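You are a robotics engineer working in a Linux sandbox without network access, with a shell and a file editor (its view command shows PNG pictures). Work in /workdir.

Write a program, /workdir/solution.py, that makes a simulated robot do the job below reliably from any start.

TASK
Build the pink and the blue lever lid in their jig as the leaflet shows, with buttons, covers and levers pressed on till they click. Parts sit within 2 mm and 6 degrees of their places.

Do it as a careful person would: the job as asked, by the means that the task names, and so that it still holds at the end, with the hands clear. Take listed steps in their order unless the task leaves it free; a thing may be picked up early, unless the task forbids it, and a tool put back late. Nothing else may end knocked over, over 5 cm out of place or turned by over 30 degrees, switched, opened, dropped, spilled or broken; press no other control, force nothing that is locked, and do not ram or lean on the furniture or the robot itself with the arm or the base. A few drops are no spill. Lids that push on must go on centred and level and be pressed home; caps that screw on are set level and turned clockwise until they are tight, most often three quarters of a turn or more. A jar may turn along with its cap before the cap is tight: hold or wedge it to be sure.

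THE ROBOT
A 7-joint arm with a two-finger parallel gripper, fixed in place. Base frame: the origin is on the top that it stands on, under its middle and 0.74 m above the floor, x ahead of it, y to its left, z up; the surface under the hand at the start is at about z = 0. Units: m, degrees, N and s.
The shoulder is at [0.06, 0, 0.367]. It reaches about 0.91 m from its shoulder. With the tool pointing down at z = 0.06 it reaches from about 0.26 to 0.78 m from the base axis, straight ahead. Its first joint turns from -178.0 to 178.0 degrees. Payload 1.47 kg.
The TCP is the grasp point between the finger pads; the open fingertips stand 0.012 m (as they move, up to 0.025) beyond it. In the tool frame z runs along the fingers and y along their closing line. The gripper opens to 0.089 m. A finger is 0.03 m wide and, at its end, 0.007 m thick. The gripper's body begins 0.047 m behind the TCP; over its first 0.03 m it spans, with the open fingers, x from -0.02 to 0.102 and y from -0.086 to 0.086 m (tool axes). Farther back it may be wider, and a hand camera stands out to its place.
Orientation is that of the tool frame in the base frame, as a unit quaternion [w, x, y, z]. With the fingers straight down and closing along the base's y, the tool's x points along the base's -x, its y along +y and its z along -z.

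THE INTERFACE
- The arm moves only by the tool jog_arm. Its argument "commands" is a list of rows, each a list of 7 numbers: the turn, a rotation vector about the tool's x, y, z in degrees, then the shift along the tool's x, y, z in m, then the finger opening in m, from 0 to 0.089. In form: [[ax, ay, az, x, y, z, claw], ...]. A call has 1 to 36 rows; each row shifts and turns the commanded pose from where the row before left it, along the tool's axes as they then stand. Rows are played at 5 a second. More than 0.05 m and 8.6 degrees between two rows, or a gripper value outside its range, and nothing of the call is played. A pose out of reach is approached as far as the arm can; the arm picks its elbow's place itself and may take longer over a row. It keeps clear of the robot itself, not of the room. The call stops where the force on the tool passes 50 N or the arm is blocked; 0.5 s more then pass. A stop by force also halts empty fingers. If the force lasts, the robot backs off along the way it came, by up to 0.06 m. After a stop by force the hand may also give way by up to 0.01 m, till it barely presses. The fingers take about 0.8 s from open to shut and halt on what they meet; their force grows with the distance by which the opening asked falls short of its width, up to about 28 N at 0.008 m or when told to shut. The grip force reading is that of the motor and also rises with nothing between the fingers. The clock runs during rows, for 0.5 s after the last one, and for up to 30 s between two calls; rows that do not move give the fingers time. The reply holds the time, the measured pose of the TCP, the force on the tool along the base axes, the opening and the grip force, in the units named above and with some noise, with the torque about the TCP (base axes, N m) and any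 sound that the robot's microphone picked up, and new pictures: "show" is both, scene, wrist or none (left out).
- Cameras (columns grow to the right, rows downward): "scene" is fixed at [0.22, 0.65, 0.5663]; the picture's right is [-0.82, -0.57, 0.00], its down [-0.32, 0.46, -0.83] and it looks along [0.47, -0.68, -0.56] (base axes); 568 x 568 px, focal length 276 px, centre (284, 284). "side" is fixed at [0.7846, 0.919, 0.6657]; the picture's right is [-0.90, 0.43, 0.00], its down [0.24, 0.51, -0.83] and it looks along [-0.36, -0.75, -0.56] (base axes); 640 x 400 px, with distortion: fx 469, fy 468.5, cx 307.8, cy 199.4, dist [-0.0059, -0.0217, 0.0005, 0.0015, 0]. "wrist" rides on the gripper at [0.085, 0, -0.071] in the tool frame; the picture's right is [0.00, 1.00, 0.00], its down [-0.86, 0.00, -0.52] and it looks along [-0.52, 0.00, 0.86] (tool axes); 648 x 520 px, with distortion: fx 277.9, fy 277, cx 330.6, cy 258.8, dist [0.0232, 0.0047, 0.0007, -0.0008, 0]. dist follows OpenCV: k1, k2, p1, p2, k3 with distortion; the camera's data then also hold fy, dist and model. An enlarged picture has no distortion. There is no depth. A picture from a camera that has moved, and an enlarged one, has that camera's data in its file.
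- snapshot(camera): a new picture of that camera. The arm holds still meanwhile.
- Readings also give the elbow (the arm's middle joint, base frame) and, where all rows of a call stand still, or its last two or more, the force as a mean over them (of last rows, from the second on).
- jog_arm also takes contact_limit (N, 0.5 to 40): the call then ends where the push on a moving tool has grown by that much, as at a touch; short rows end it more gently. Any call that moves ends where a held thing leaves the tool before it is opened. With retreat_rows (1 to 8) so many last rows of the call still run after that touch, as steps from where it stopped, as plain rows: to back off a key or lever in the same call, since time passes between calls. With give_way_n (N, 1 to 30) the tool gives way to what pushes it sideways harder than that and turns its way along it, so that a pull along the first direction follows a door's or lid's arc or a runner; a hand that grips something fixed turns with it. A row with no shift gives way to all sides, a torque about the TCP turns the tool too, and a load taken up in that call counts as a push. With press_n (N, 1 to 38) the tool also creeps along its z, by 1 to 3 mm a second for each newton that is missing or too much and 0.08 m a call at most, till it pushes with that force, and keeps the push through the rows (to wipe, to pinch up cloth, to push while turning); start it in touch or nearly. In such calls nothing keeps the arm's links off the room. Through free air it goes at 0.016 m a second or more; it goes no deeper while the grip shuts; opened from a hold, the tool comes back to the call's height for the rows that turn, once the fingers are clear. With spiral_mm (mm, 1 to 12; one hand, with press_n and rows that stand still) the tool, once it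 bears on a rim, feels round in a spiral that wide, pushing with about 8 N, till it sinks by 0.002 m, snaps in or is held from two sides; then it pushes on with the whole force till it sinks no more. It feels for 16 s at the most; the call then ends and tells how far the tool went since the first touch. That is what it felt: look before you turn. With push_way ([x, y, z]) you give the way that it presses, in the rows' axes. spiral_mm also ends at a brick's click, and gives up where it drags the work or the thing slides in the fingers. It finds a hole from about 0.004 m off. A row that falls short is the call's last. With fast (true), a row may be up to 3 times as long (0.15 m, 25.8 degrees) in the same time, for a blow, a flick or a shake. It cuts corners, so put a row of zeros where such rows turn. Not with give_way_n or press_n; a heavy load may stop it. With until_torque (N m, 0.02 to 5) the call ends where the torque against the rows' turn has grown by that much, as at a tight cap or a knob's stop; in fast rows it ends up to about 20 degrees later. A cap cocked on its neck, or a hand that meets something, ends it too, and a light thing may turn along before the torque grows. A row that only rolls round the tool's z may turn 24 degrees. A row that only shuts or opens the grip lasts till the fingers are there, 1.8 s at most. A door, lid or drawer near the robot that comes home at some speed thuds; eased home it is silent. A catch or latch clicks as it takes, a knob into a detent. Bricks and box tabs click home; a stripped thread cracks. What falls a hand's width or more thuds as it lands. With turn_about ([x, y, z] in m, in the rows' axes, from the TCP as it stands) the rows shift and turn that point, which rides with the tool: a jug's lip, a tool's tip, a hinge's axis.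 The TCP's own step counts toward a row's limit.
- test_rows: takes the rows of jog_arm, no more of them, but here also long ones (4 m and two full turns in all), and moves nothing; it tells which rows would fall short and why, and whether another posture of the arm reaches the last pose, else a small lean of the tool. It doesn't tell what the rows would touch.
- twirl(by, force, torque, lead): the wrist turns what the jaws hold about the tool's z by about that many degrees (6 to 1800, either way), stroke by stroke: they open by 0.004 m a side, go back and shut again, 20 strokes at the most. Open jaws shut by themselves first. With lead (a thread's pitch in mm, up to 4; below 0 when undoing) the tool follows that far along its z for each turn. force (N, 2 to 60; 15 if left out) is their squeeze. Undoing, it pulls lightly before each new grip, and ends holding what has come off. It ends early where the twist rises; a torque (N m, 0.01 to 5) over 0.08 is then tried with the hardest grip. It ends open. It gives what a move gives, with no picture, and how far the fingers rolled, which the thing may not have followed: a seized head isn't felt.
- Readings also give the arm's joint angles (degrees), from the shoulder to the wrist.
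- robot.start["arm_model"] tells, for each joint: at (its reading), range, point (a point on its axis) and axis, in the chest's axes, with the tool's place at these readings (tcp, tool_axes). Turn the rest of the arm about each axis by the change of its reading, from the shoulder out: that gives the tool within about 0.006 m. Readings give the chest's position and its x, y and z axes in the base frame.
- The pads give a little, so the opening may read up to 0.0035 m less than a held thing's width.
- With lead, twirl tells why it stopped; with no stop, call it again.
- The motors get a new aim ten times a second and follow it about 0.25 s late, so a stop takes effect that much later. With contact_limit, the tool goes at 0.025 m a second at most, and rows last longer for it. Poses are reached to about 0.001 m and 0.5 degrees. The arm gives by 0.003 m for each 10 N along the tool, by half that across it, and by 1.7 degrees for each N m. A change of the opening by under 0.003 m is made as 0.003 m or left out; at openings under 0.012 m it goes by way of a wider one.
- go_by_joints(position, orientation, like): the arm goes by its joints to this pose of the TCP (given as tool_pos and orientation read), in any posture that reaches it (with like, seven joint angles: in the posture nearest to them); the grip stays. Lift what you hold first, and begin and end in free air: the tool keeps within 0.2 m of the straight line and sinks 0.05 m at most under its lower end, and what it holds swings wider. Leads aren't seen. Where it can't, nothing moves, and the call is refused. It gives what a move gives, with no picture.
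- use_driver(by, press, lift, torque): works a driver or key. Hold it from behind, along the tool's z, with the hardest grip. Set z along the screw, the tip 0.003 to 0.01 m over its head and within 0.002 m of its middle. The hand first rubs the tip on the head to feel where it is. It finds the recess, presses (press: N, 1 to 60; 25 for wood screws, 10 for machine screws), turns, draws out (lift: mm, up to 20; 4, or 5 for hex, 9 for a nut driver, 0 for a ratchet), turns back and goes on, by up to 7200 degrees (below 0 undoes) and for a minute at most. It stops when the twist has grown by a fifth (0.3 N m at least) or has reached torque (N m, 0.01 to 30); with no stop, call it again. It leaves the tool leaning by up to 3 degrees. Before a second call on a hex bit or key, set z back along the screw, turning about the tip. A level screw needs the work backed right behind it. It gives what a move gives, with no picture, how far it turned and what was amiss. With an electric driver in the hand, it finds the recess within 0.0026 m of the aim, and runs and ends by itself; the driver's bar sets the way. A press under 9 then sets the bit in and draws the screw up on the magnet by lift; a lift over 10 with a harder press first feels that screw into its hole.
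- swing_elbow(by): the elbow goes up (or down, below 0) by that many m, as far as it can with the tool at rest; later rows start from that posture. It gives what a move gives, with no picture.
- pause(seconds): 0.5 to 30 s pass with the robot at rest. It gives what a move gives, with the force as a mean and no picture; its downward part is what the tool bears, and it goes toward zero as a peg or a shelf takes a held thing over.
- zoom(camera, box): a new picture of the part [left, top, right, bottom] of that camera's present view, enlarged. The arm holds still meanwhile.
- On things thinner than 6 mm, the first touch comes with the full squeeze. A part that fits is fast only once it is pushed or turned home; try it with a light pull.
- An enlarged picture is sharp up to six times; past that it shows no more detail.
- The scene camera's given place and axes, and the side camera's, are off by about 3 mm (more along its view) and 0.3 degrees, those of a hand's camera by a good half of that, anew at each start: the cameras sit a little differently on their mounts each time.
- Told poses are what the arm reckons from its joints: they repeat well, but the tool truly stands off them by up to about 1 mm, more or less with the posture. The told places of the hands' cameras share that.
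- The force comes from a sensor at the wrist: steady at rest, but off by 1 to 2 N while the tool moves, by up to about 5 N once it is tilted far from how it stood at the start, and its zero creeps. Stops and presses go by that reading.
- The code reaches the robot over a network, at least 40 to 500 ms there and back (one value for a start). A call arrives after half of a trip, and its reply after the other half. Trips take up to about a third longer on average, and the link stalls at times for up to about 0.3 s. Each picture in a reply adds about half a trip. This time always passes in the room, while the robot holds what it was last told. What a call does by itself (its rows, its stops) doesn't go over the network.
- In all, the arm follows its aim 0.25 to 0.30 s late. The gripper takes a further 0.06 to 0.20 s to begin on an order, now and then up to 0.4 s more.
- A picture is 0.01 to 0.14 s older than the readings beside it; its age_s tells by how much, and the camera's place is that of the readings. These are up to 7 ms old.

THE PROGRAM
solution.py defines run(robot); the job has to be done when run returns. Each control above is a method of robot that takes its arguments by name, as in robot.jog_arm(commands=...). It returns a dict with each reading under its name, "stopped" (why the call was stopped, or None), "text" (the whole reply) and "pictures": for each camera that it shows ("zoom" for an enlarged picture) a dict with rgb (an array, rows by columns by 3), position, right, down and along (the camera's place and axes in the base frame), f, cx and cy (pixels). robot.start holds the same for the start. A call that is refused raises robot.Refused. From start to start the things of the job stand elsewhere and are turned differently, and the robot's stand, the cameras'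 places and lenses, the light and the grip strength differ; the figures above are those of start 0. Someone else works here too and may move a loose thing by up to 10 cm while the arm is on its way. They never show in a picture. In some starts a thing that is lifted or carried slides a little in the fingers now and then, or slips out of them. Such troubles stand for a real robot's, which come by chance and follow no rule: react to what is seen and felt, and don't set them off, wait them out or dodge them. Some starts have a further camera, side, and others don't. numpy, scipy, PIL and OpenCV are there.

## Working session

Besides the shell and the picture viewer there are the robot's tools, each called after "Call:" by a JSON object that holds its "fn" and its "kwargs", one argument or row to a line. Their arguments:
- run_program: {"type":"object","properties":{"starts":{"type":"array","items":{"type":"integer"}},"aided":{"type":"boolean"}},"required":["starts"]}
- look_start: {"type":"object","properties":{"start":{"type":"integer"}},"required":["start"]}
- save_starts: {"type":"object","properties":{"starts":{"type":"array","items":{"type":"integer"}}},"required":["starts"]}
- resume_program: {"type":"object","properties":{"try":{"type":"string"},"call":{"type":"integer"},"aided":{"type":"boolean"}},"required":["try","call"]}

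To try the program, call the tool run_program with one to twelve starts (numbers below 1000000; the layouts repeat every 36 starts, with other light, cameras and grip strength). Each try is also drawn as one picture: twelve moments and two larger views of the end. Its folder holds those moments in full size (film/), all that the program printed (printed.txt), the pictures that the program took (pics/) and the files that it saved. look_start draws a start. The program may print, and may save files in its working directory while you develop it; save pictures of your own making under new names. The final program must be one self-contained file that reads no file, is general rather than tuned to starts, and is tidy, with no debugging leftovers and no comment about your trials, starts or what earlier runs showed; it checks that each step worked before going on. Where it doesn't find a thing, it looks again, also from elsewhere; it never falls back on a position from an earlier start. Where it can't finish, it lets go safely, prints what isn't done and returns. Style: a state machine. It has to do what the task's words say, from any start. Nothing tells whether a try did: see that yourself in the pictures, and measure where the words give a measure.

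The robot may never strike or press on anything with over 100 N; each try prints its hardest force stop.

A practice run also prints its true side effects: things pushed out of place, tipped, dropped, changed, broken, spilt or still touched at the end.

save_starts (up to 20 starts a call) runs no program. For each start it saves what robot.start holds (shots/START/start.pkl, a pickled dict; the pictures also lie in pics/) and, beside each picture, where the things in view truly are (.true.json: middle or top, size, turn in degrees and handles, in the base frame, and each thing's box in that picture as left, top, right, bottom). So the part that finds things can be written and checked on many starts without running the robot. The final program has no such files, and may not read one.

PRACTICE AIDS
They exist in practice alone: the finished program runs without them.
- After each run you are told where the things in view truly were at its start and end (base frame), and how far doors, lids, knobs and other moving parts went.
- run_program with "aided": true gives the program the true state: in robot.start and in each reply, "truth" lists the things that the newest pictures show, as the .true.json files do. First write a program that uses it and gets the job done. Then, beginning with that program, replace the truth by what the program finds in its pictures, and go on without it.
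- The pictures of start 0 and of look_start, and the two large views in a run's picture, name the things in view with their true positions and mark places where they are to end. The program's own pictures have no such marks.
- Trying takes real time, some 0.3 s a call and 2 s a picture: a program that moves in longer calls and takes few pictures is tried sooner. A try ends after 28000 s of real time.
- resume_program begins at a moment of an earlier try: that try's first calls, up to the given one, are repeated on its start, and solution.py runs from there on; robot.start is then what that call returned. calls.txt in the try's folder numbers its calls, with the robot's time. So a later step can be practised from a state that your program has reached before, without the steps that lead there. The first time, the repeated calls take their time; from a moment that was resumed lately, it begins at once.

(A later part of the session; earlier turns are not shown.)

```bash
cd /workdir/dev; cat src/h_holding.py src/i_job.py
```

```text
# ----------------------------------------------------------------- holding

# Where the pads take a part, its width there, how far the fingertips reach below that point, and the closing lines,
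# all in the part's axes. A part is built in with its first grip; the others are for moving it or turning it over.
# A grip is of no use for turning a part over that is more askew in the hand than the limit.
Grip = namedtuple("Grip", "centre width reach lines cost limit", defaults=[180])
ALL_ROUND = range(0, 360, 10)
RADII = compass(ALL_ROUND)
DIAGONALS = unit(np.vstack([RADII + Z, RADII - Z]))
GRIPS = {"valve": [Grip(34 * Z, 7, 10, RADII, 0), Grip(41 * Z, 7, 5, RADII, 8), Grip(1.6 * Z, 35, 3, RADII, 12)],
         "seal": [Grip(7.5 * Z, 14, 3, RADII, 0, 135), Grip(1.5 * Z, 34, 3, RADII, 8, 135)],
         "stopper": [Grip(18 * Z, 51, 6, RADII, 0)],
         "spring": [Grip(10 * Z, 12.5, 4, RADII, 0), Grip(8 * Z, 16.5, 3, (Z, -Z), 10), Grip(8 * Z, 19, 3, DIAGONALS, 14)],
         "button": [Grip(5.5 * Z, 14, 3, RADII, 0), Grip(5.5 * Z, 11, 3, (Z, -Z), 8), Grip(5.5 * Z, 17.2, 3, DIAGONALS, 14)],
         "cover": [Grip(15 * Z, 60, 5, RADII[abs(RADII[:, 1]) > 0.7], 0)],
         "lever": [Grip(4.6 * Z - 27 * X, 17.8, 2.2, (Y, -Y), 0, 100), Grip(2 * Z + 8.3 * X, 3.2, 0.5, (Z, -Z), 0),
                   Grip(2 * Z + 8.3 * X, 14, 2, (Y, -Y), 9, 100), Grip(2 * Z, 65.8, 5, (X, -X), 14)]}
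HOVER = 60

# The hand's pose on the part, the part's pose in the hand, and the opening with which the fingers come down.
Hold = namedtuple("Hold", "pose held grip opening cost")
# The hand's lean and roll as it sets a part down, and the tilt at which the part will lie, if that can be told.
Turnover = namedtuple("Turnover", "lean roll tilt cost")


def hand_turn(heading, lean, roll=0):
    """The hand pointing down with its closing line along the heading; a lean above zero lifts the camera."""
    return turned(Z, heading + 90) @ turned(X, 180 + roll) @ turned(Y, lean)


def hand_at(point, heading, lean, gap, reach):
    """The pose in which the pads meet at the point, with their lowest corner so far below it."""
    sine, cosine = np.sin(np.radians(abs(lean))), np.cos(np.radians(lean))
    inset = min(15, reach / 2 / sine) if lean else 15
    pad = (np.sign(lean) * (inset - 15), 0, fingertip(gap) - (reach - inset * sine) / cosine)
    return frame(point) @ hand_turn(heading, lean) @ frame(np.negative(pad))


def askew(held):
    """By how much a part's axis is off that of the hand."""
    return 180 - tilt_of(held)


@lru_cache(None)
def hand_leans(gap):
    """The leans in which a part can be set down; for each the way up in the hand's axes and the hand's lowest height."""
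    leans, balls = np.arange(-50, 56), hand_balls(gap)
    ups = np.array([hand_turn(0, lean)[2, :3] for lean in leans])
    return leans, ups, (balls[:, :3] @ ups.T - balls[:, 3:]).min(0) - 1


def turnover(part, held, gap):
    """How to set a part that rolls down so that it drops and rocks little, and comes to lie as upright as may be."""
    leans, ups, lowest = hand_leans(round(gap))
    drops = ((moved(held, part.shape.corners) @ ups.T).min(0) - lowest).clip(0)
    tilts, lies = np.degrees(np.arccos((ups @ held[:3, 2]).clip(-1, 1))), np.array(KINDS[part.name].lies)[:, 1]
    ends = lies[abs(tilts[:, None] - lies).argmin(1)]
    costs = drops + np.minimum((tilts - ends) ** 2 / 64, 25) + ends ** 2 / 400 + abs(leans) / 1000
    return Turnover(leans[costs.argmin()], 0, ends[costs.argmin()], costs.min())


def flat_turnover(held):
    """The same for a flat part. If it is held by its faces, it is stood on its edge and tipped toward its back."""
    if abs(held[1, 2]) > 0.7:
        return Turnover(np.degrees(np.arctan(held[2, 0] / held[0, 0])), -40 * np.sign(held[1, 2]), None, 0)
    upright = np.degrees(np.arctan2(held[0, 2], -held[2, 2]))
    lean = np.clip(upright, -50 if upright < -85 else -33, 55)
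    return Turnover(lean, 0, 0 if abs(lean - upright) < 20 else None, 0)


def is_roomy(pose):
    """Whether the wrist is far enough from the shoulder for small moves to all sides."""
    return norm(moved(pose, WRIST) - SHOULDER) > 232


class Planner:
    """Chooses how to take parts and how to put them down."""
    LEANS = (0, 14, -14, 28, -28, 40, 50, 56)

    def __init__(self, pilot):
        self.pilot, self.room = pilot, pilot.room

    def wrist_effort(self, pose):
        """The cost of turning the hand from where it is to this pose, and of coming near the end of its spin."""
        spin, aim = spin_of(pose), self.pilot.arm.aim
        return abs(spin - spin_of(aim)) / 90 + abs(pose[2, 0] - aim[2, 0]) + max(0, abs(spin) - 120) / 40

    def rough_holds(self, part, shunned, skew):
        """The ways to take the part, heeding nothing else in the room. The skew gives those between the usual ones."""
        lies = [part.pose]
        if part.name == "spring" and tilt_of(part.pose) > 45:  # either of its ends may become its top
            lies.append(part.pose @ frame(2 * SPRING.middle, 180 * X))
        for grip, lie in product(GRIPS[part.name], lies):
            centre = moved(lie, grip.centre)
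            for axis in grip.lines @ (lie @ turned(Z, skew * (len(grip.lines) > 2)))[:3, :3].T:
                if abs(axis[2]) > (0.13 if KINDS[part.name].is_round else 0.55):
                    continue
                levelled = frame(centre, swing(axis, unit(axis * (1, 1, 0)))) @ frame(-centre) @ lie
                for lean, (spare, rise) in product(np.minimum(self.LEANS + skew * np.sign(self.LEANS), 57), ((14, 0), (7, 0), (7, 2))):
                    pose = hand_at(centre + Z * rise, heading_of(axis), lean, grip.width, min(grip.reach, centre[2] - 2))
                    if norm(moved(pose, WRIST) - SHOULDER) > 722:
                        continue
                    held = inverse(pose) @ levelled
                    cost = (0.1 * abs(lean) + 0.2 * askew(held) + (14 - spare) / 3 + rise + self.wrist_effort(pose)
                            + grip.cost + 25 * (askew(held) > grip.limit) + 14 * sum(agree(pose, bad, 25, 25) for bad in shunned))
                    if KINDS[part.name].rolls and tilt_of(part.pose) > 45:
                        cost += turnover(part, held, grip.width).cost
                    yield Hold(pose, held, grip, grip.width + spare, cost)

    def clearance(self, hold, part, but):
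        """The least clearance of the hand on its way down to the part."""
        pads = moved(inverse(hold.held), hand_balls(round(hold.opening))[:, :3])
        fingers = moved(inverse(hold.held), hand_balls(round(hold.grip.width) + 3)[:, :3])
        if min(part.shape.distance(pads).min(), part.shape.distance(fingers).min()) < 0.3:
            return -1
        but = [part, self.room.table, *but]
        least = self.pilot.hand_clearance(hold.pose, hold.grip.width, but)
        for back in (0, 20, 40, HOVER):
            if least > 0:
                least = min(least, self.pilot.hand_clearance(backed(hold.pose, back), hold.opening, but))
        return least

    def holds(self, part, shunned=(), but=()):
        """The free holds within the arm's reach, the best first. A tight fit adds to a hold's cost."""
        for skew in (0, 5, -2.5, 2.5):
            rough, waiting = sorted(self.rough_holds(part, shunned, skew), key=lambda hold: -hold.cost), []
            while rough or waiting:
                if waiting and not (rough and rough[-1].cost < waiting[-1].cost):
                    hold = waiting.pop()
                    if self.pilot.reaches(hold.pose, backed(hold.pose, HOVER)):
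                        yield hold
                else:
                    hold = rough.pop()
                    clearance = self.clearance(hold, part, but)
                    if clearance > 0:
                        waiting.append(hold._replace(cost=hold.cost + max(0, 6 - clearance)))
                        waiting.sort(key=lambda hold: -hold.cost)

    def placing(self, name, held, seat):
        """The part's pose, turned about its axis if it is round, in which the hand can bring it to its seat, or None."""
        gap = GRIPS[name][0].width + 7
        seats = [seat @ turned(Z, spin) for spin in (ALL_ROUND if KINDS[name].is_round else [0])]
        for seat in sorted(seats, key=lambda seat: self.wrist_effort(seat @ inverse(held))):
            poses = [raised(seat @ inverse(held), by) for by in (1, 25, 55)]
            if (all(is_roomy(pose) and self.pilot.hand_clearance(pose, gap) > 0 for pose in poses)
                    and self.pilot.reaches(*poses)):
                return seat
        return None

    def plan(self, part, seat, shunned, keen):
        """A hold, and whether it lets the part go straight to its seat; else it has to be set down and taken anew.

        When keen, an awkward hold that leads to the seat is preferred to setting the part down.
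        """
        best, tried = None, []
        for hold in self.holds(part, shunned):
            best = best or hold
            if seat is None or hold.cost > best.cost + (16 if keen else 7):
                break
            if hold.grip is GRIPS[part.name][0] and askew(hold.held) < (36 if keen else 20):
                key = hold.held[:3, 2] if KINDS[part.name].is_round else hold.held[:3, :3]
                if not any(np.allclose(key, old, atol=0.02) for old in tried):
                    tried.append(key)
                    if self.placing(part.name, hold.held, seat) is not None:
                        return hold, True
        return best, False

    def pressing(self, part, point):
        """The pose in which the shut fingers touch this point of the part from above."""
        headings = ALL_ROUND if KINDS[part.name].is_round else heading_of(part.pose[:3, 0]) + np.array([0, 180])
        for lean in (0, 8, 16, 24):
            poses = [hand_at(moved(part.pose, point), heading, sign * lean, 0, 0) for heading in headings for sign in (1, -1)]
            for pose in sorted(poses, key=self.wrist_effort):
                if is_roomy(pose) and self.pilot.reaches(pose, raised(pose, 35)):
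                    return pose
        raise NoWay("the hand cannot get at it to press it")

    def blocker(self, part):
        """A loose part without which this one could be taken, or None."""
        near = [thing for thing in self.room.loose if thing is not part and thing.name in GRIPS
                and norm(thing.middle - part.middle) < 150]
        near.sort(key=lambda thing: norm(thing.middle - part.middle))
        return next((thing for thing in near if next(self.holds(part, but=[thing]), None)), None)

    def resting(self, load, gap, spots, seat):
        """The pose in which to set the load down: if it may be, one from where it goes to its seat or turns upright."""
        way = turnover(load, load.pose, gap) if KINDS[load.name].rolls else flat_turnover(load.pose)
        note('  way', way)  #dbg
        poses = []
        for pose in islice(self.restings(load, gap, spots, way), 24):
            if seat is None or way.tilt is None:
                return pose
            put = replace(load, pose=pose @ load.pose)
            lie, axis = (Y * way.tilt, put.pose[:3, 2]) if way.tilt else (KINDS[put.name].lies[0], put.pose[:3, 0])
            put.pose = lying(put.shape, lie, heading_of(axis), put.middle)
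            hold, direct = self.plan(put, seat, (), True)
            if direct or way.tilt and hold and turnover(put, hold.held, hold.grip.width).tilt < way.tilt:
                return pose
            poses.append(pose)
        if not poses:
            raise Trouble("there is no room to set it down")
        return poses[0]

    def restings(self, load, gap, spots, way):
        """Poses that set the load on a free spot in this way."""
        spots, balls = spots[abs(norm(spots - PIVOT, axis=1) - 450) < 150], hand_balls(round(gap))
        used = []
        for spot in sorted(spots, key=lambda spot: norm(spot - place_of(self.pilot.arm.aim))):
            ball = np.array([[*(spot + 10 * Z), load.shape.radius + 40]])
            if all(norm(spot - old) > 70 for old in used) and self.room.clearance(ball, [self.room.table]) > 0:
                used.append(spot)
                for spin in sorted((-90, 90, -45, 45), key=lambda spin: (-abs(spin), abs(spin - spin_of(self.pilot.arm.aim)))):
                    turn = hand_turn(heading_of(spot - PIVOT) + spin - 90, way.lean, way.roll)
                    low = min(moved(turn, load.corners)[:, 2].min(), (moved(turn, balls[:, :3])[:, 2] - balls[:, 3]).min() - 1)
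                    pose = frame((spot - moved(turn, load.middle)) * (1, 1, 0) - Z * low) @ turn
                    if (all(self.pilot.hand_clearance(backed(pose, back), gap + 12, [self.room.table]) > 8 for back in (0, HOVER))
                            and self.pilot.reaches(pose, backed(pose, HOVER))):
                        yield pose
# --------------------------------------------------------------------- job

# The heights are those of the part's origin over the bench: where it sits in the end, where it is looked at in the
# hand, where it is still free, the most that counts as in, and the lowest that the hand takes it. The part is lined up
# with its base, and tried with one shift after another. A part that clicks is pressed at a point of its top.
Stage = namedtuple("Stage", "part base seat hover free inside lowest force shifts pressed_at")
ROUND_ABOUT = [0 * X, 0 * X, *1.2 * compass(np.arange(0, 720, 144))]
SIDE_TO_SIDE = [(x, y, 0) for y in (0, 0, 0.6, -0.6, 1.1, -1.1) for x in (-0.5, -1.2)]
STAGES = (Stage("valve", "jig", 12, 42, 30, 15.5, 9, 6, ROUND_ABOUT, None),
          Stage("seal", "valve", 16.3, 72, 62, 22, 14, 10, ROUND_ABOUT, None),
          Stage("stopper", "jig", 20, 72, 62, 23, 17, 6, ROUND_ABOUT, None),
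          Stage("spring", "stopper", 33.3, 72, 64, 45, 39, 4, ROUND_ABOUT[:2], None),
          Stage("button", "stopper", 50, 72, 62, 54, 47, 5, ROUND_ABOUT, (0, 0, 11)),
          Stage("cover", "stopper", 38.5, 72, 52, 42, 36, 6, ROUND_ABOUT, (0, 0, 26.8)),
          Stage("lever", "cover", 61.2, 84, 74, 63.8, 59, 2, SIDE_TO_SIDE, (29, 0, 3.6)))
HOOK = np.array([31, 0, -3])
NESTS = {"pink": 55, "blue": -55}
LEVER_SHIFT = -20.1


class Job:
    """The state machine. Each state does its share and gives the next state, or raises a Trouble."""
    PATIENCE = 7

    def __init__(self, robot):
        self.robot = robot
        self.arm, self.room = Arm(robot), Room()
        self.pilot, self.eye = Pilot(self.arm, self.room), Eye(robot, self.arm)
        self.planner = Planner(self.pilot)
        self.steps = list(product(STAGES, NESTS))
        self.built = {colour: {} for colour in NESTS}
        self.scout = self.jig = self.part = self.hold = self.last_place = None
        self.is_needed = self.direct = False
        self.troubles = self.attempts = self.set_downs = self.clicks_before = 0
        self.shunned = []

    def run(self, state):
        while state:
            note('STATE', state.__name__, *((self.stage.part, self.colour) if self.steps else ()), '%.0f s' % (_tm.time() - _T0), 'call', self.robot.n)  #dbg
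< truncated lines 258-335 >
...jig is nowhere to be seen")
        jig = max(self.room.loose, key=lambda thing: thing.weight)
        views, side = [], np.sign(spin_of(self.arm.aim)) or 1
        for spin in (side * 110, 0, side * -110):
            azimuth = heading_of(jig.middle - PIVOT)
            poses = [frame(jig.middle + 170 * Z + out * compass(azimuth)) @ hand_turn(azimuth + spin - 90, 0) @ frame(-20 * X)
                     for out in (0, 25, 50, -25)]
            if any(is_roomy(pose) and self.pilot.try_travel(pose, OPEN) for pose in poses):
                views.append(self.eye.look(jig.corners + 8 * CUBE[:, None]))
        if len(views) < 2:
            raise Trouble("there is no place to look at the jig from")
        pose = max((jig.pose, jig.pose @ frame(10 * Y, 180 * Z)), key=lambda pose: label_contrast(pose, views))
        mounts = [view.pose for view in views]
        found = fit(JIG, pose, views, (4, 4, 0, 0, 0, 2), mount_spread=(2, 2, 3, 0.25, 0.25, 0.25))
        note('jig', show(found.pose), found.support, label_contrast(found.pose, views), show(inverse(mounts[0]) @ views[0].pose))  #dbg
        if found.support < 0.3 or label_contrast(found.pose, views) < 0.1:
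            raise Trouble("that is not the jig")
        self.eye.mount = self.eye.mount @ inverse(mounts[0]) @ views[0].pose
        self.jig = Thing("jig", JIG, found.pose, 0.8)
        self.room.fixed.append(self.jig)
        self.room.loose, self.scout.kinds = [], list(KINDS.values())
        return self.survey

    def survey(self):
        self.scout.search()
        return self.choose

    # Taking a part

    def choose(self):
        """Picks the part for this step, or else what is in its way."""
        if not self.candidates():
            self.part = max((part for part in self.lookalikes() if part.weight <= SURE), key=lambda part: part.weight, default=None)
            if self.part:
                return self.inspect
            if not self.scout.search(self.candidates, self.last_place):
                self.troubles += 1
                raise Trouble("it is nowhere to be seen")
        parts = self.candidates()
        if any(self.plan(part) for part in parts):
            return self.approach
        self.part = next((part for part in parts if not part.examined), None)
        if self.part:
            return self.inspect
        if any(self.plan(self.planner.blocker(part)) for part in parts):
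            return self.approach
        self.last_place, self.shunned = parts[0].middle, []
        self.room.loose.remove(parts[0])
        raise Trouble("the hand cannot get at it")

    def plan(self, part):
        """Chooses a hold on the part, and tells whether there is one."""
        if part is None:
            return False
        self.part = part
        self.is_needed = part in self.candidates()
        goal = self.goal() if self.is_needed else None
        self.hold, self.direct = self.planner.plan(part, goal, self.shunned, self.set_downs > 0)
        if self.hold:  #dbg
            note('plan', self.part.name, show(self.part.pose), polar(self.hold.pose), 'open', self.hold.opening, 'cost %.1f' % self.hold.cost, self.direct)  #dbg
        return self.hold is not None

    def inspect(self):
        """Takes a closer look at a part that was badly seen or seems to be out of the hand's reach."""
        self.last_place = self.part.middle
        self.scout.visit(self.part)
        if self.scout.examine(self.part) is None:
            raise Trouble("it is not where it seemed to be")
        return self.choose

    def approach(self):
        """Hovers over the part and looks at it, till the hand stands right for what it sees."""
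        for _ in range(5):
            if not self.pilot.try_travel(backed(self.hold.pose, HOVER), self.hold.opening):
                self.shunned.append(self.hold.pose)
                raise Trouble("there is no free way to it")
            self.last_place = self.part.middle
            part = self.scout.examine(self.part)
            if part is None:
                self.shunned.append(self.hold.pose)
                raise Trouble("it is no longer where it was")
            if not self.plan(part):
                return self.choose
            if agree(self.arm.aim, backed(self.hold.pose, HOVER), 14, 16):
                return self.grasp
        raise Trouble("it looks different from each side")

    def grasp(self):
        arm, hold, part = self.arm, self.hold, self.part
        self.pilot.travel(backed(hold.pose, HOVER), hold.opening)
        if arm.feel(hold.pose, 5, 6) and norm(place_of(arm.pose - hold.pose)) > 1.5:
            self.shunned += [hold.pose, hold.pose @ turned(Z, 180)]
            arm.go(backed(arm.aim, HOVER))
            raise Trouble("the fingers met something on their way down")
        arm.grip(0)
        held = inverse(arm.pose) @ hold.pose @ hold.held
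        self.pilot.load = replace(part, pose=frame(Y * (hold.held - held)[1, 3]) @ held, examined=False)
        note('grasped', arm.gap, show(inverse(hold.pose) @ arm.pose))  #dbg
        if not self.holds_well():
            self.pilot.load = None
            self.shunned.append(hold.pose)
            arm.grip(hold.opening)
            arm.go(backed(arm.aim, HOVER))
            raise Trouble("the fingers did not close on it")
        self.room.loose.remove(part)
        self.attempts = 0
        if not arm.go(backed(hold.pose, HOVER)):
            raise Trouble(f"the arm {arm.stopped}")
        self.check_grip()
        return self.carry if self.direct else self.set_down

    def set_down(self):
        """Stands the held part on a free spot of the bench, from where it can be taken in a better way."""
        arm, load, width = self.arm, self.pilot.load, self.hold.grip.width
        pose = self.planner.resting(load, width, self.scout.spots, self.goal() if self.is_needed else None)
        self.pilot.travel(backed(pose, 40))
        arm.feel(backed(pose, -2), 3, 6)
        if not self.is_holding():
            raise Trouble("it slipped out of the fingers")
        arm.grip(max(width, arm.gap) + 12)
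        self.set_downs += 1
        load.pose, self.pilot.load = arm.pose @ load.pose, None
        self.last_place = load.middle
        self.room.loose.append(load)
        arm.go(backed(arm.aim, HOVER))
        if arm.aim[2, 0] < -0.3:  # the camera is too low for a good look
            self.scout.visit(load)
        self.scout.examine(load)
        if self.set_downs > 6:
            raise Trouble("it cannot be taken in a way that leads to its seat")
        return self.choose

    # Building it in

    def carry(self):
        """Brings the part over its seat; the lever to one side of it, where it does not hide the cover."""
        load = self.pilot.load
        seat = self.planner.placing(load.name, load.pose, self.goal())
        if seat is None:
            return self.set_down
        hover = raised(seat @ inverse(load.pose), self.stage.hover - seat[2, 3])
        inward = -np.sign(NESTS[self.colour]) * self.jig.pose[:3, 0]
        poses = [frame(inward * aside) @ hover for aside in ((44, -44, 0) if load.name == "lever" else (0,))]
        if not any(is_roomy(pose) and self.pilot.try_travel(pose) for pose in poses):
            self.pilot.travel(hover)
        return self.line_up

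    def line_up(self):
        """Measures the held part and its base in one picture."""
        arm, load, base = self.arm, self.pilot.load, self.base
        held = replace(load, pose=arm.pose @ load.pose)
        nest = place_of(self.seat()) * (1, 1, 0) + 33 * compass(np.arange(0, 360, 30))
        around = (held.corners + 4 * CUBE[:, None]).reshape(-1, 3)
        under = base.corners if base.name == "cover" else np.vstack([nest + 20 * Z, nest + Z * self.stage.seat])
        view = self.eye.look(np.vstack([around, under]))
        self.check_grip()
        found = fit_held(held, view, arm.pose, self.hold.grip.centre)
        note('held', (moved(inverse(arm.pose) @ found.pose, self.hold.grip.centre) - moved(load.pose, self.hold.grip.centre)).round(1), turn_of(inverse(arm.pose) @ found.pose @ inverse(load.pose)), '%.2f' % found.support)  #dbg
        if found.support < 0.17:
            raise Trouble("it has shifted in the fingers")
        held.pose, load.pose = found.pose, inverse(arm.pose) @ found.pose
        if load.name == "cover" and pointed(held, view) is not held.pose:
            load.pose = load.pose @ turned(Z, 180)
            raise Trouble("it is held back to front")
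        turn = 2.5 * (base.name == "cover")
        seen = fit(base.shape, base.pose, [view], (0.8, 0.8, 0, 0, 0, turn), [held, *self.room.screens(base)])
        note('base', base.name, (place_of(seen.pose) - place_of(base.pose)).round(1), turn_of(inverse(base.pose) @ seen.pose), '%.2f' % seen.support)  #dbg
        if seen.support > 0.25:
            base.pose = seen.pose
        return self.insert

    def insert(self):
        """Lowers the part by feel. Where it stalls on a rim, it is lined up anew and tried a little to the side."""
        arm, stage, load = self.arm, self.stage, self.pilot.load
        seat = self.seat() @ frame(stage.shifts[self.attempts])
        if KINDS[load.name].is_round:
            held = arm.pose @ load.pose
            seat = frame(place_of(seat), swing(held[:3, 2], Z)) @ frame(turn=turn_of(held))
        lead, tip = (HOOK, frame(HOOK, 8 * Y) @ frame(-HOOK)) if load.name == "lever" else (0 * Z, SAME)
        start = raised(seat @ tip @ inverse(load.pose), stage.free - stage.seat)
        self.clicks_before = arm.clicks
        if not arm.go(start):
            raise Trouble(f"the arm {arm.stopped}")
        arm.centre(start, 0.4, moved(load.pose, lead))
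        if load.name == "lever":
            self.hook_in(load.pose @ inverse(tip) @ inverse(load.pose))
        else:
            self.push_in()
        note('insert', self.attempts, 'height %.1f' % self.height(), 'off', show(inverse(self.seat()) @ arm.pose @ load.pose))  #dbg
        self.check_grip()
        if self.height() < stage.inside:
            return self.release
        arm.go(raised(arm.aim, stage.hover - self.height()))
        self.attempts += 1
        if self.attempts == len(stage.shifts):
            raise Trouble("it does not go in")
        return self.carry

    def height(self, point=(0, 0, 0)):
        """How high this point of the held part is."""
        return moved(self.arm.pose @ self.pilot.load.pose, point)[2]

    def lower(self, height, point=(0, 0, 0)):
        self.arm.feel(raised(self.arm.aim, height - self.height(point)), self.stage.force)

    def push_in(self):
        stage = self.stage
        self.lower(stage.lowest)
        if self.height() > stage.inside and stage.part != "spring":
            note('rub at %.1f' % self.height())  #dbg
            self.arm.rub(2, 1.2)
            self.lower(stage.lowest)

    def hook_in(self, levelling):
        """Dips the tipped lever's hook into the slot. Laid level from there, the lever turns the slot into line."""
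        hooked = self.stage.seat + HOOK[2] + 1
        self.lower(hooked, HOOK)
        note('hook at %.1f' % (self.height(HOOK) - hooked), (moved(inverse(self.seat()) @ self.arm.pose @ self.pilot.load.pose, HOOK) - HOOK).round(1))  #dbg
        if self.height(HOOK) < hooked + 3.5:
            self.arm.feel(self.arm.aim @ levelling, 6, 2)
            self.lower(self.stage.lowest)

    def release(self):
        """Lets go, and sees whether the part sits in its place."""
        arm, load, stage = self.arm, self.pilot.load, self.stage
        arm.grip(self.hold.grip.width + 7)
        self.pilot.load = None
        arm.go(raised(arm.aim, 50))
        seat = self.seat()
        self.part = Thing(load.name, load.shape, seat, 0.8, load.colour)
        self.last_place = self.part.middle
        view = self.eye.look(self.part.corners + 12 * CUBE[:, None])
        flat = not KINDS[load.name].is_round
        tip = 4 if load.name == "lever" else 0.5
        found = fit(load.shape, seat, [view], (1, 1, 0.5, 0.5, tip, 2 * flat), self.room.screens(), axes=seat)
        note('seated', show(inverse(seat) @ found.pose), '%.2f %d' % found[1:])  #dbg
        if found.support < 0.15:
            raise Trouble("it is not in its place")
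        self.part.pose = frame(place_of(found.pose) * (1, 1, 0) + Z * stage.seat, Z * heading_of(found.pose[:3, 0]))
        self.built[self.colour][load.name] = self.part
        self.room.fixed.append(self.part)
        return self.press if stage.pressed_at and arm.clicks == self.clicks_before else self.next_step

    def press(self):
        """Presses with the shut fingers, harder and harder, till the part clicks."""
        arm, part = self.arm, self.part
        touch = self.planner.pressing(part, self.stage.pressed_at)
        self.pilot.travel(raised(touch, 20), 0)
        arm.centre(touch, 0.8)
        idle = arm.force[2]
        arm.feel(raised(arm.aim, -26), 3)
        for _ in range(16):
            if arm.clicks > self.clicks_before or arm.force[2] - idle > 45 or not arm.play([raised(arm.aim, -1.3)]):
                break
        note('pressed', arm.clicks - self.clicks_before, 'force %.1f' % (arm.force[2] - idle), show(inverse(touch) @ arm.pose)[:3])  #dbg
        arm.go(raised(touch, 35))
        if arm.clicks == self.clicks_before:
            raise Trouble("it did not click")
        return self.next_step

    def next_step(self):
        self.steps.pop(0)
        self.troubles, self.set_downs, self.shunned = 0, 0, []
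        return self.choose if self.steps else self.finish

    # Ending, and getting out of trouble

    def finish(self):
        self.pilot.travel(raised(self.arm.aim, 100), OPEN)
        self.eye.look(self.jig.corners + 40 * Z)  #dbg
        print("Both lids are built.")

    def recover(self):
        """Finds out how things stand and goes on from there."""
        arm = self.arm
        arm.rest()
        if self.jig is None:
            return self.find_jig if self.scout else self.find_bench
        if not self.steps:
            return self.finish
        if self.stage.part in self.built[self.colour]:
            return self.press
        if self.is_holding():
            return self.set_down
        if self.pilot.load:
            self.pilot.load, self.last_place = None, place_of(arm.pose)
        return self.choose

    def give_up(self):
        """Puts down what the hand holds, draws the hand clear and tells what is left."""
        try:
            if self.is_holding():
                self.set_down()
            self.pilot.travel(raised(self.arm.aim, 60))
        except (Trouble, self.robot.Refused) as trouble:
            print(f"Letting go: {trouble}")
        print("Not done:", ", ".join(f"{stage.part} of the {colour} lid" for stage, colour in self.steps))


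def run(robot):
    job = Job(robot)
    job.run(job.find_bench)
```

```bash
cd /workdir/dev; sed -n 30,125p src/i_job.py; cat src/d_arm.py
```

```text
        self.steps = list(product(STAGES, NESTS))
        self.built = {colour: {} for colour in NESTS}
        self.scout = self.jig = self.part = self.hold = self.last_place = None
        self.is_needed = self.direct = False
        self.troubles = self.attempts = self.set_downs = self.clicks_before = 0
        self.shunned = []

    def run(self, state):
        while state:
            note('STATE', state.__name__, *((self.stage.part, self.colour) if self.steps else ()), '%.0f s' % (_tm.time() - _T0), 'call', self.robot.n)  #dbg
            snap(self, state)  #dbg
            try:
                state = state()
            except (Trouble, self.robot.Refused) as trouble:
                print(f"{self.step_name}: {trouble}")
                note('TROUBLE', trouble)  #dbg
                self.troubles += 1
                state = self.recover if self.troubles < self.PATIENCE else self.give_up

    # What the present step is about

    @property
    def stage(self):
        return self.steps[0][0]

    @property
    def colour(self):
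        return self.steps[0][1]

    @property
    def step_name(self):
        return f"{self.stage.part} of the {self.colour} lid" if self.steps else "last look"

    @property
    def base(self):
        return self.built[self.colour].get(self.stage.base, self.jig)

    def seat(self):
        """Where the part belongs. The nest's x is the way of the cover's pointer, away from the labels."""
        nest = self.jig.pose @ frame(X * NESTS[self.colour], Z * -90)
        place = place_of(nest if self.base is self.jig else self.base.pose) * (1, 1, 0) + Z * self.stage.seat
        if self.stage.part == "lever":
            return frame(place, Z * heading_of(self.base.pose[:3, 0])) @ frame(X * LEVER_SHIFT)
        return frame(place, Z * heading_of(nest[:3, 0]))

    def lookalikes(self):
        """The loose things of the kind and colour that the present step needs."""
        return [part for part in self.room.named(self.stage.part) if part.colour == self.colour or part.colour not in NESTS]

    def candidates(self):
        """The well seen parts that would do for the present step. The pink lid has the darker lever."""
        parts = [part for part in self.lookalikes() if part.weight > SURE]
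        if self.stage.part == "lever":
            wanted = 2 if self.colour == "pink" else 1
            parts = sorted(parts, key=lambda lever: -lever.weight)[:wanted]
            return [min(parts, key=lambda lever: np.mean(lever.tints))] if len(parts) == wanted else []
        return sorted(parts, key=lambda part: norm(part.middle - self.jig.middle))

    def goal(self):
        """The part's pose at the end of the hand's way; from there it drops to its seat."""
        return raised(self.seat(), max(0, self.stage.lowest - self.stage.seat))

    def is_holding(self):
        return self.pilot.load is not None and self.arm.gap > 1

    def holds_well(self):
        width = self.hold.grip.width
        return self.is_holding() and -max(3.8, width / 6) < self.arm.gap - width < 2

    def check_grip(self):
        if not self.holds_well():
            raise Trouble("it slipped out of the fingers")

    # Getting to know the room

    def find_bench(self):
        found = find_leaflet([View(picture) for picture in self.robot.start["pictures"].values()])
        note('leaflet', show(found.pose), found.support)  #dbg
        leaflet = Thing("leaflet", LEAFLET, found.pose, 8)
        self.room.fixed += [leaflet, Thing("walls", WALLS, found.pose, 10)]
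        self.scout = Scout(self.pilot, self.eye, leaflet)
        return self.find_jig

    def find_jig(self):
        """Finds the jig, and from looks at it from several sides also how the camera sits on the hand."""
        self.room.loose = []
        if not self.scout.search(lambda: self.room.named("jig"), self.scout.spots.mean(0)):
            raise Trouble("the jig is nowhere to be seen")
        jig = max(self.room.loose, key=lambda thing: thing.weight)
        views, side = [], np.sign(spin_of(self.arm.aim)) or 1
        for spin in (side * 110, 0, side * -110):
            azimuth = heading_of(jig.middle - PIVOT)
            poses = [frame(jig.middle + 170 * Z + out * compass(azimuth)) @ hand_turn(azimuth + spin - 90, 0) @ frame(-20 * X)
                     for out in (0, 25, 50, -25)]
            if any(is_roomy(pose) and self.pilot.try_travel(pose, OPEN) for pose in poses):
                views.append(self.eye.look(jig.corners + 8 * CUBE[:, None]))
# --------------------------------------------------------------------- arm

PIVOT = 60 * X
SHOULDER = PIVOT + 367 * Z
WRIST = -247 * Z  # in the tool's axes
OPEN = 89


def polar(pose):
    """A hand pose as azimuth, radius, height, two leans and spin; at no spin the camera is outermost."""
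    offset = place_of(pose) - PIVOT
    local = turned(Z, -heading_of(offset)) @ pose
    lean = swing(-Z, local[:3, 2])
    spin = heading_of((frame(turn=-lean) @ local)[:3, 0])
    return np.array([heading_of(offset), norm(offset[:2]), offset[2], lean[0], lean[1], spin])


def spin_of(pose):
    """The spin of a hand whose closing line is level."""
    return wrapped(heading_of(pose[:3, 1]) + 90 - heading_of(place_of(pose) - PIVOT))


def from_polar(azimuth, radius, height, roll, pitch, spin):
    return (frame(PIVOT + compass(azimuth) * radius + Z * height, Z * azimuth) @ frame(turn=(roll, pitch, 0))
            @ turned(Z, spin) @ turned(X, 180))


def sweep(start, goal, step=36):
    """The poses of an arc round the robot, close enough together for rows of a move."""
    first, last = polar(start), polar(goal)
    change = last - first
    length = norm([np.radians(change[0]) * max(first[1], last[1]), change[1], change[2]])
    angle = abs(change[0] + change[5]) + norm(change[3:5]) + abs(change[0]) * np.radians(norm(last[3:5]) + norm(change[3:5]))
    count = int(max(1, np.ceil(length / step), np.ceil(angle / 8)))
    return [from_polar(*first + change * (k + 1) / count) for k in range(count)]


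def line(start, goal, step=36):
    """The poses of a straight move."""
    change = inverse(start) @ goal
    shift, turn = place_of(change), turn_of(change)
    count = int(max(1, np.ceil(norm(shift) / step), np.ceil(norm(turn) / 8)))
    return [start @ frame(shift * (k + 1) / count, turn * (k + 1) / count) for k in range(count)]


def between(*stops):
    """The postures of straight moves by the joints from stop to stop."""
    return [joints for first, last in zip(stops, stops[1:])
            for joints in np.linspace(first, last, 2 + int((abs(last - first) * [4, 4, 3, 3, 2, 2, 1]).max() / 8))]


def raised(pose, by):
    return frame(Z * by) @ pose


def backed(pose, by):
    return pose @ frame(-Z * by)


def agree(first, second, shift, turn):
    change = inverse(first) @ second
    return norm(place_of(change)) < shift and norm(turn_of(change)) < turn


class Chain:
    """The arm's joints, from the model that the robot gives of itself."""

    def __init__(self, start, tool):
        model, chest = start["arm_model"], np.array(start["chest axes"])
        self.zero, self.tool = np.array(model["at"]), tool
        self.low, self.high = np.array(model["range"]).T + [[6], [-6]]
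        self.low[3], self.high[3] = 36, self.high[3] + 4  # the elbow may fold nearly shut, but not stretch out
        self.points = (np.array(model["point"]) @ chest + start["chest position"]) * 1000
        self.axes = unit(np.array(model["axis"]) @ chest)

    def forward(self, joints):
        """The tool's pose, and each joint's place and axis."""
        pose, points, axes = SAME, [], []
        for point, axis, angle in zip(self.points, self.axes, joints - self.zero):
            points.append(moved(pose, point))
            axes.append(pose[:3, :3] @ axis)
            step = turned(axis, angle)
            step[:3, 3] = point - step[:3, :3] @ point
            pose = pose @ step
        return pose @ self.tool, np.array(points), np.array(axes)

    def solve(self, goal, joints, rounds, ease=np.ones(7), slack=0):
        """The posture near this one that reaches the goal within the joints' ranges, or None."""
        for _ in range(rounds):
            pose, points, axes = self.forward(joints)
            twist = cv2.Rodrigues(goal[:3, :3] @ pose[:3, :3].T)[0].ravel()
            error = np.r_[place_of(goal) - place_of(pose), 200 * twist]
            if norm(error) < 0.5:
                return joints if ((joints > self.low - slack) & (joints < self.high + slack)).all() else None
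            effect = np.c_[np.cross(axes, place_of(pose) - points), 200 * axes].T * ease
            step = ease * np.degrees(effect.T @ np.linalg.solve(effect @ effect.T + 30 * np.eye(6), error))
            joints = joints + step / max(1, abs(step).max() / 20)
        return None

    def plain(self, goal):
        """The posture for a goal that keeps the elbow upright, or None."""
        azimuth, radius, *_, spin = polar(goal)
        guess = np.array([azimuth, radius / 10 - 15, 0, 200 - radius / 5, 0, radius / 12, -spin])
        return self.solve(goal, guess, 25, np.array([1, 1, 0.3, 1, 1, 1, 1]))

    def follow(self, poses, joints):
        """The postures in which the arm would pass the poses, or None."""
        postures, slack = [], np.maximum(joints - self.high, self.low - joints).clip(0) + 1
        for pose in poses:
            joints = self.solve(pose, joints, 8, slack=slack)
            if joints is None:
                return None
            postures.append(joints)
        return postures

    def crossings(self, first, last):
        """Rows of postures that lead from one to another: straight by the joints, or with the hand kept to an arc."""
        yield np.linspace(first, last, 2 + int(abs(last - first)[0] / 70))
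        arc = np.linspace(polar(self.forward(first)[0]), polar(self.forward(last)[0]), 5)
        stops = [self.solve(from_polar(*place), guess, 25) for place, guess in zip(arc, np.linspace(first, last, 5))]
        if all(stop is not None for stop in stops):
            yield stops

    def balls(self, joints):
        """Rows of (x, y, z, radius) that cover the arm from the upper arm to the wrist."""
        tool, points, axes = self.forward(joints)
        wrist = moved(tool, WRIST)
        links = ((points[1], points[2], 60), (points[3], points[5], 66), (points[5], wrist, 58),
                 (wrist, moved(tool, -160 * Z), 48), (points[3] - 45 * axes[3], points[3] + 45 * axes[3], 58))
        return np.vstack([np.c_[np.linspace(a, b, 6), np.full(6, radius)] for a, b, radius in links])


class Arm:
    """The robot's controls in millimetres. The aim is the pose that the robot was last told."""

    def __init__(self, robot):
        self.robot = robot
        self.clicks = 0
        self.read(robot.start)
        self.aim, self.claw = self.pose, min(self.gap, OPEN)
        self.chain = Chain(robot.start, self.pose)

    def read(self, reply):
        turn = Rotation.from_quat(np.roll(reply["orientation"], -1)).as_rotvec(degrees=True)
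        self.pose = frame(np.array(reply["tool_pos"]) * 1000, turn)
        self.joints = np.array(reply["joint angles"], float)
        self.gap = reply["finger_gap"] * 1000
        self.force = np.array(reply.get("mean force", reply["wrist_force"]), float)
        self.stopped = reply["stopped"]
        self.clicks += any(sound in str(reply.get("heard", "")) for sound in ("snap", "click"))
        trace(self, reply)  #dbg

    def play(self, poses, claw=None, **options):
        """Goes through the poses; False if the robot stopped on the way."""
        self.claw = self.claw if claw is None else claw
        for first in range(0, len(poses), 36):
            path = [self.aim, *poses[first:first + 36]]
            steps = [inverse(a) @ b for a, b in zip(path, path[1:])]
            rows = [[*turn_of(step).tolist(), *(place_of(step) / 1000).tolist(), self.claw / 1000] for step in steps]
            self.read(self.robot.jog_arm(commands=rows, **options))
            self.aim = path[-1]
            if self.stopped:
                self.aim = self.pose.copy()
                if "contact_limit" in options:
                    way = unit(place_of(path[-1]) - place_of(path[0]))
                    self.aim = frame(way * (way @ (place_of(self.pose) - place_of(path[0])))) @ path[0]
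                return False
        return True

    def go(self, goal, step=36, **options):
        """A straight move through free air, after which aim and pose have to agree."""
        arrived = self.play(line(self.aim, goal, step), **options)
        self.trim()
        return arrived

    def trim(self):
        """Draws the aim toward the pose, so that small errors in keeping track of it die away."""
        error = inverse(self.aim) @ self.pose
        share = 1 if norm(place_of(error)) > 2.5 else 0.12
        self.aim = self.aim @ frame(share * place_of(error), share * turn_of(error))

    def feel(self, goal, limit, step=3):
        """A slow straight move, slowest toward its end, that stops at a touch; True if it touched."""
        poses = [self.aim, *line(self.aim, goal, step)]
        near = max(0, len(poses) - 1 - round(6 / step))
        return not self.play(poses[1:near + 1] + line(poses[near], goal, step / 2), contact_limit=limit)

    def centre(self, goal, within, point=(0, 0, 0)):
        """Overdrives the aim sideways till this point of the hand, whose joints stick a little, stands as at the goal."""
        for _ in range(4):
            error = (moved(goal, point) - moved(self.pose, point)) * (1, 1, 0)
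            if norm(error) > within:
                self.play([frame(0.7 * error) @ self.aim])

    def rub(self, depth, radius):
        """Bears down and goes round a small circle, so that what is held slips off a rim."""
        low = raised(self.aim, -depth)
        self.play([low, *(frame(radius * way) @ low for way in compass(np.arange(0, 361, 45))), low])

    def grip(self, claw):
        self.play([self.aim], claw)

    def rest(self):
        self.read(self.robot.pause(seconds=0.5))

    def take_posture(self, joints):
        """Goes straight by the joints; where the robot declines that, the hand takes the same way by rows."""
        goal = self.chain.forward(joints)[0]
        turn = np.roll(Rotation.from_matrix(goal[:3, :3]).as_quat(), 1)
        try:
            self.read(self.robot.go_by_joints(position=(place_of(goal) / 1000).tolist(), orientation=turn.tolist(),
                                              like=joints.tolist()))
        except self.robot.Refused:
            note('REFUSED', joints)  #dbg
            stops = [self.aim, *(self.chain.forward(posture)[0] for posture in between(self.joints, joints)[1:])]
            return self.play([pose for a, b in zip(stops, stops[1:]) for pose in line(a, b)])
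        self.aim = self.pose if self.stopped else goal
        return not self.stopped
```

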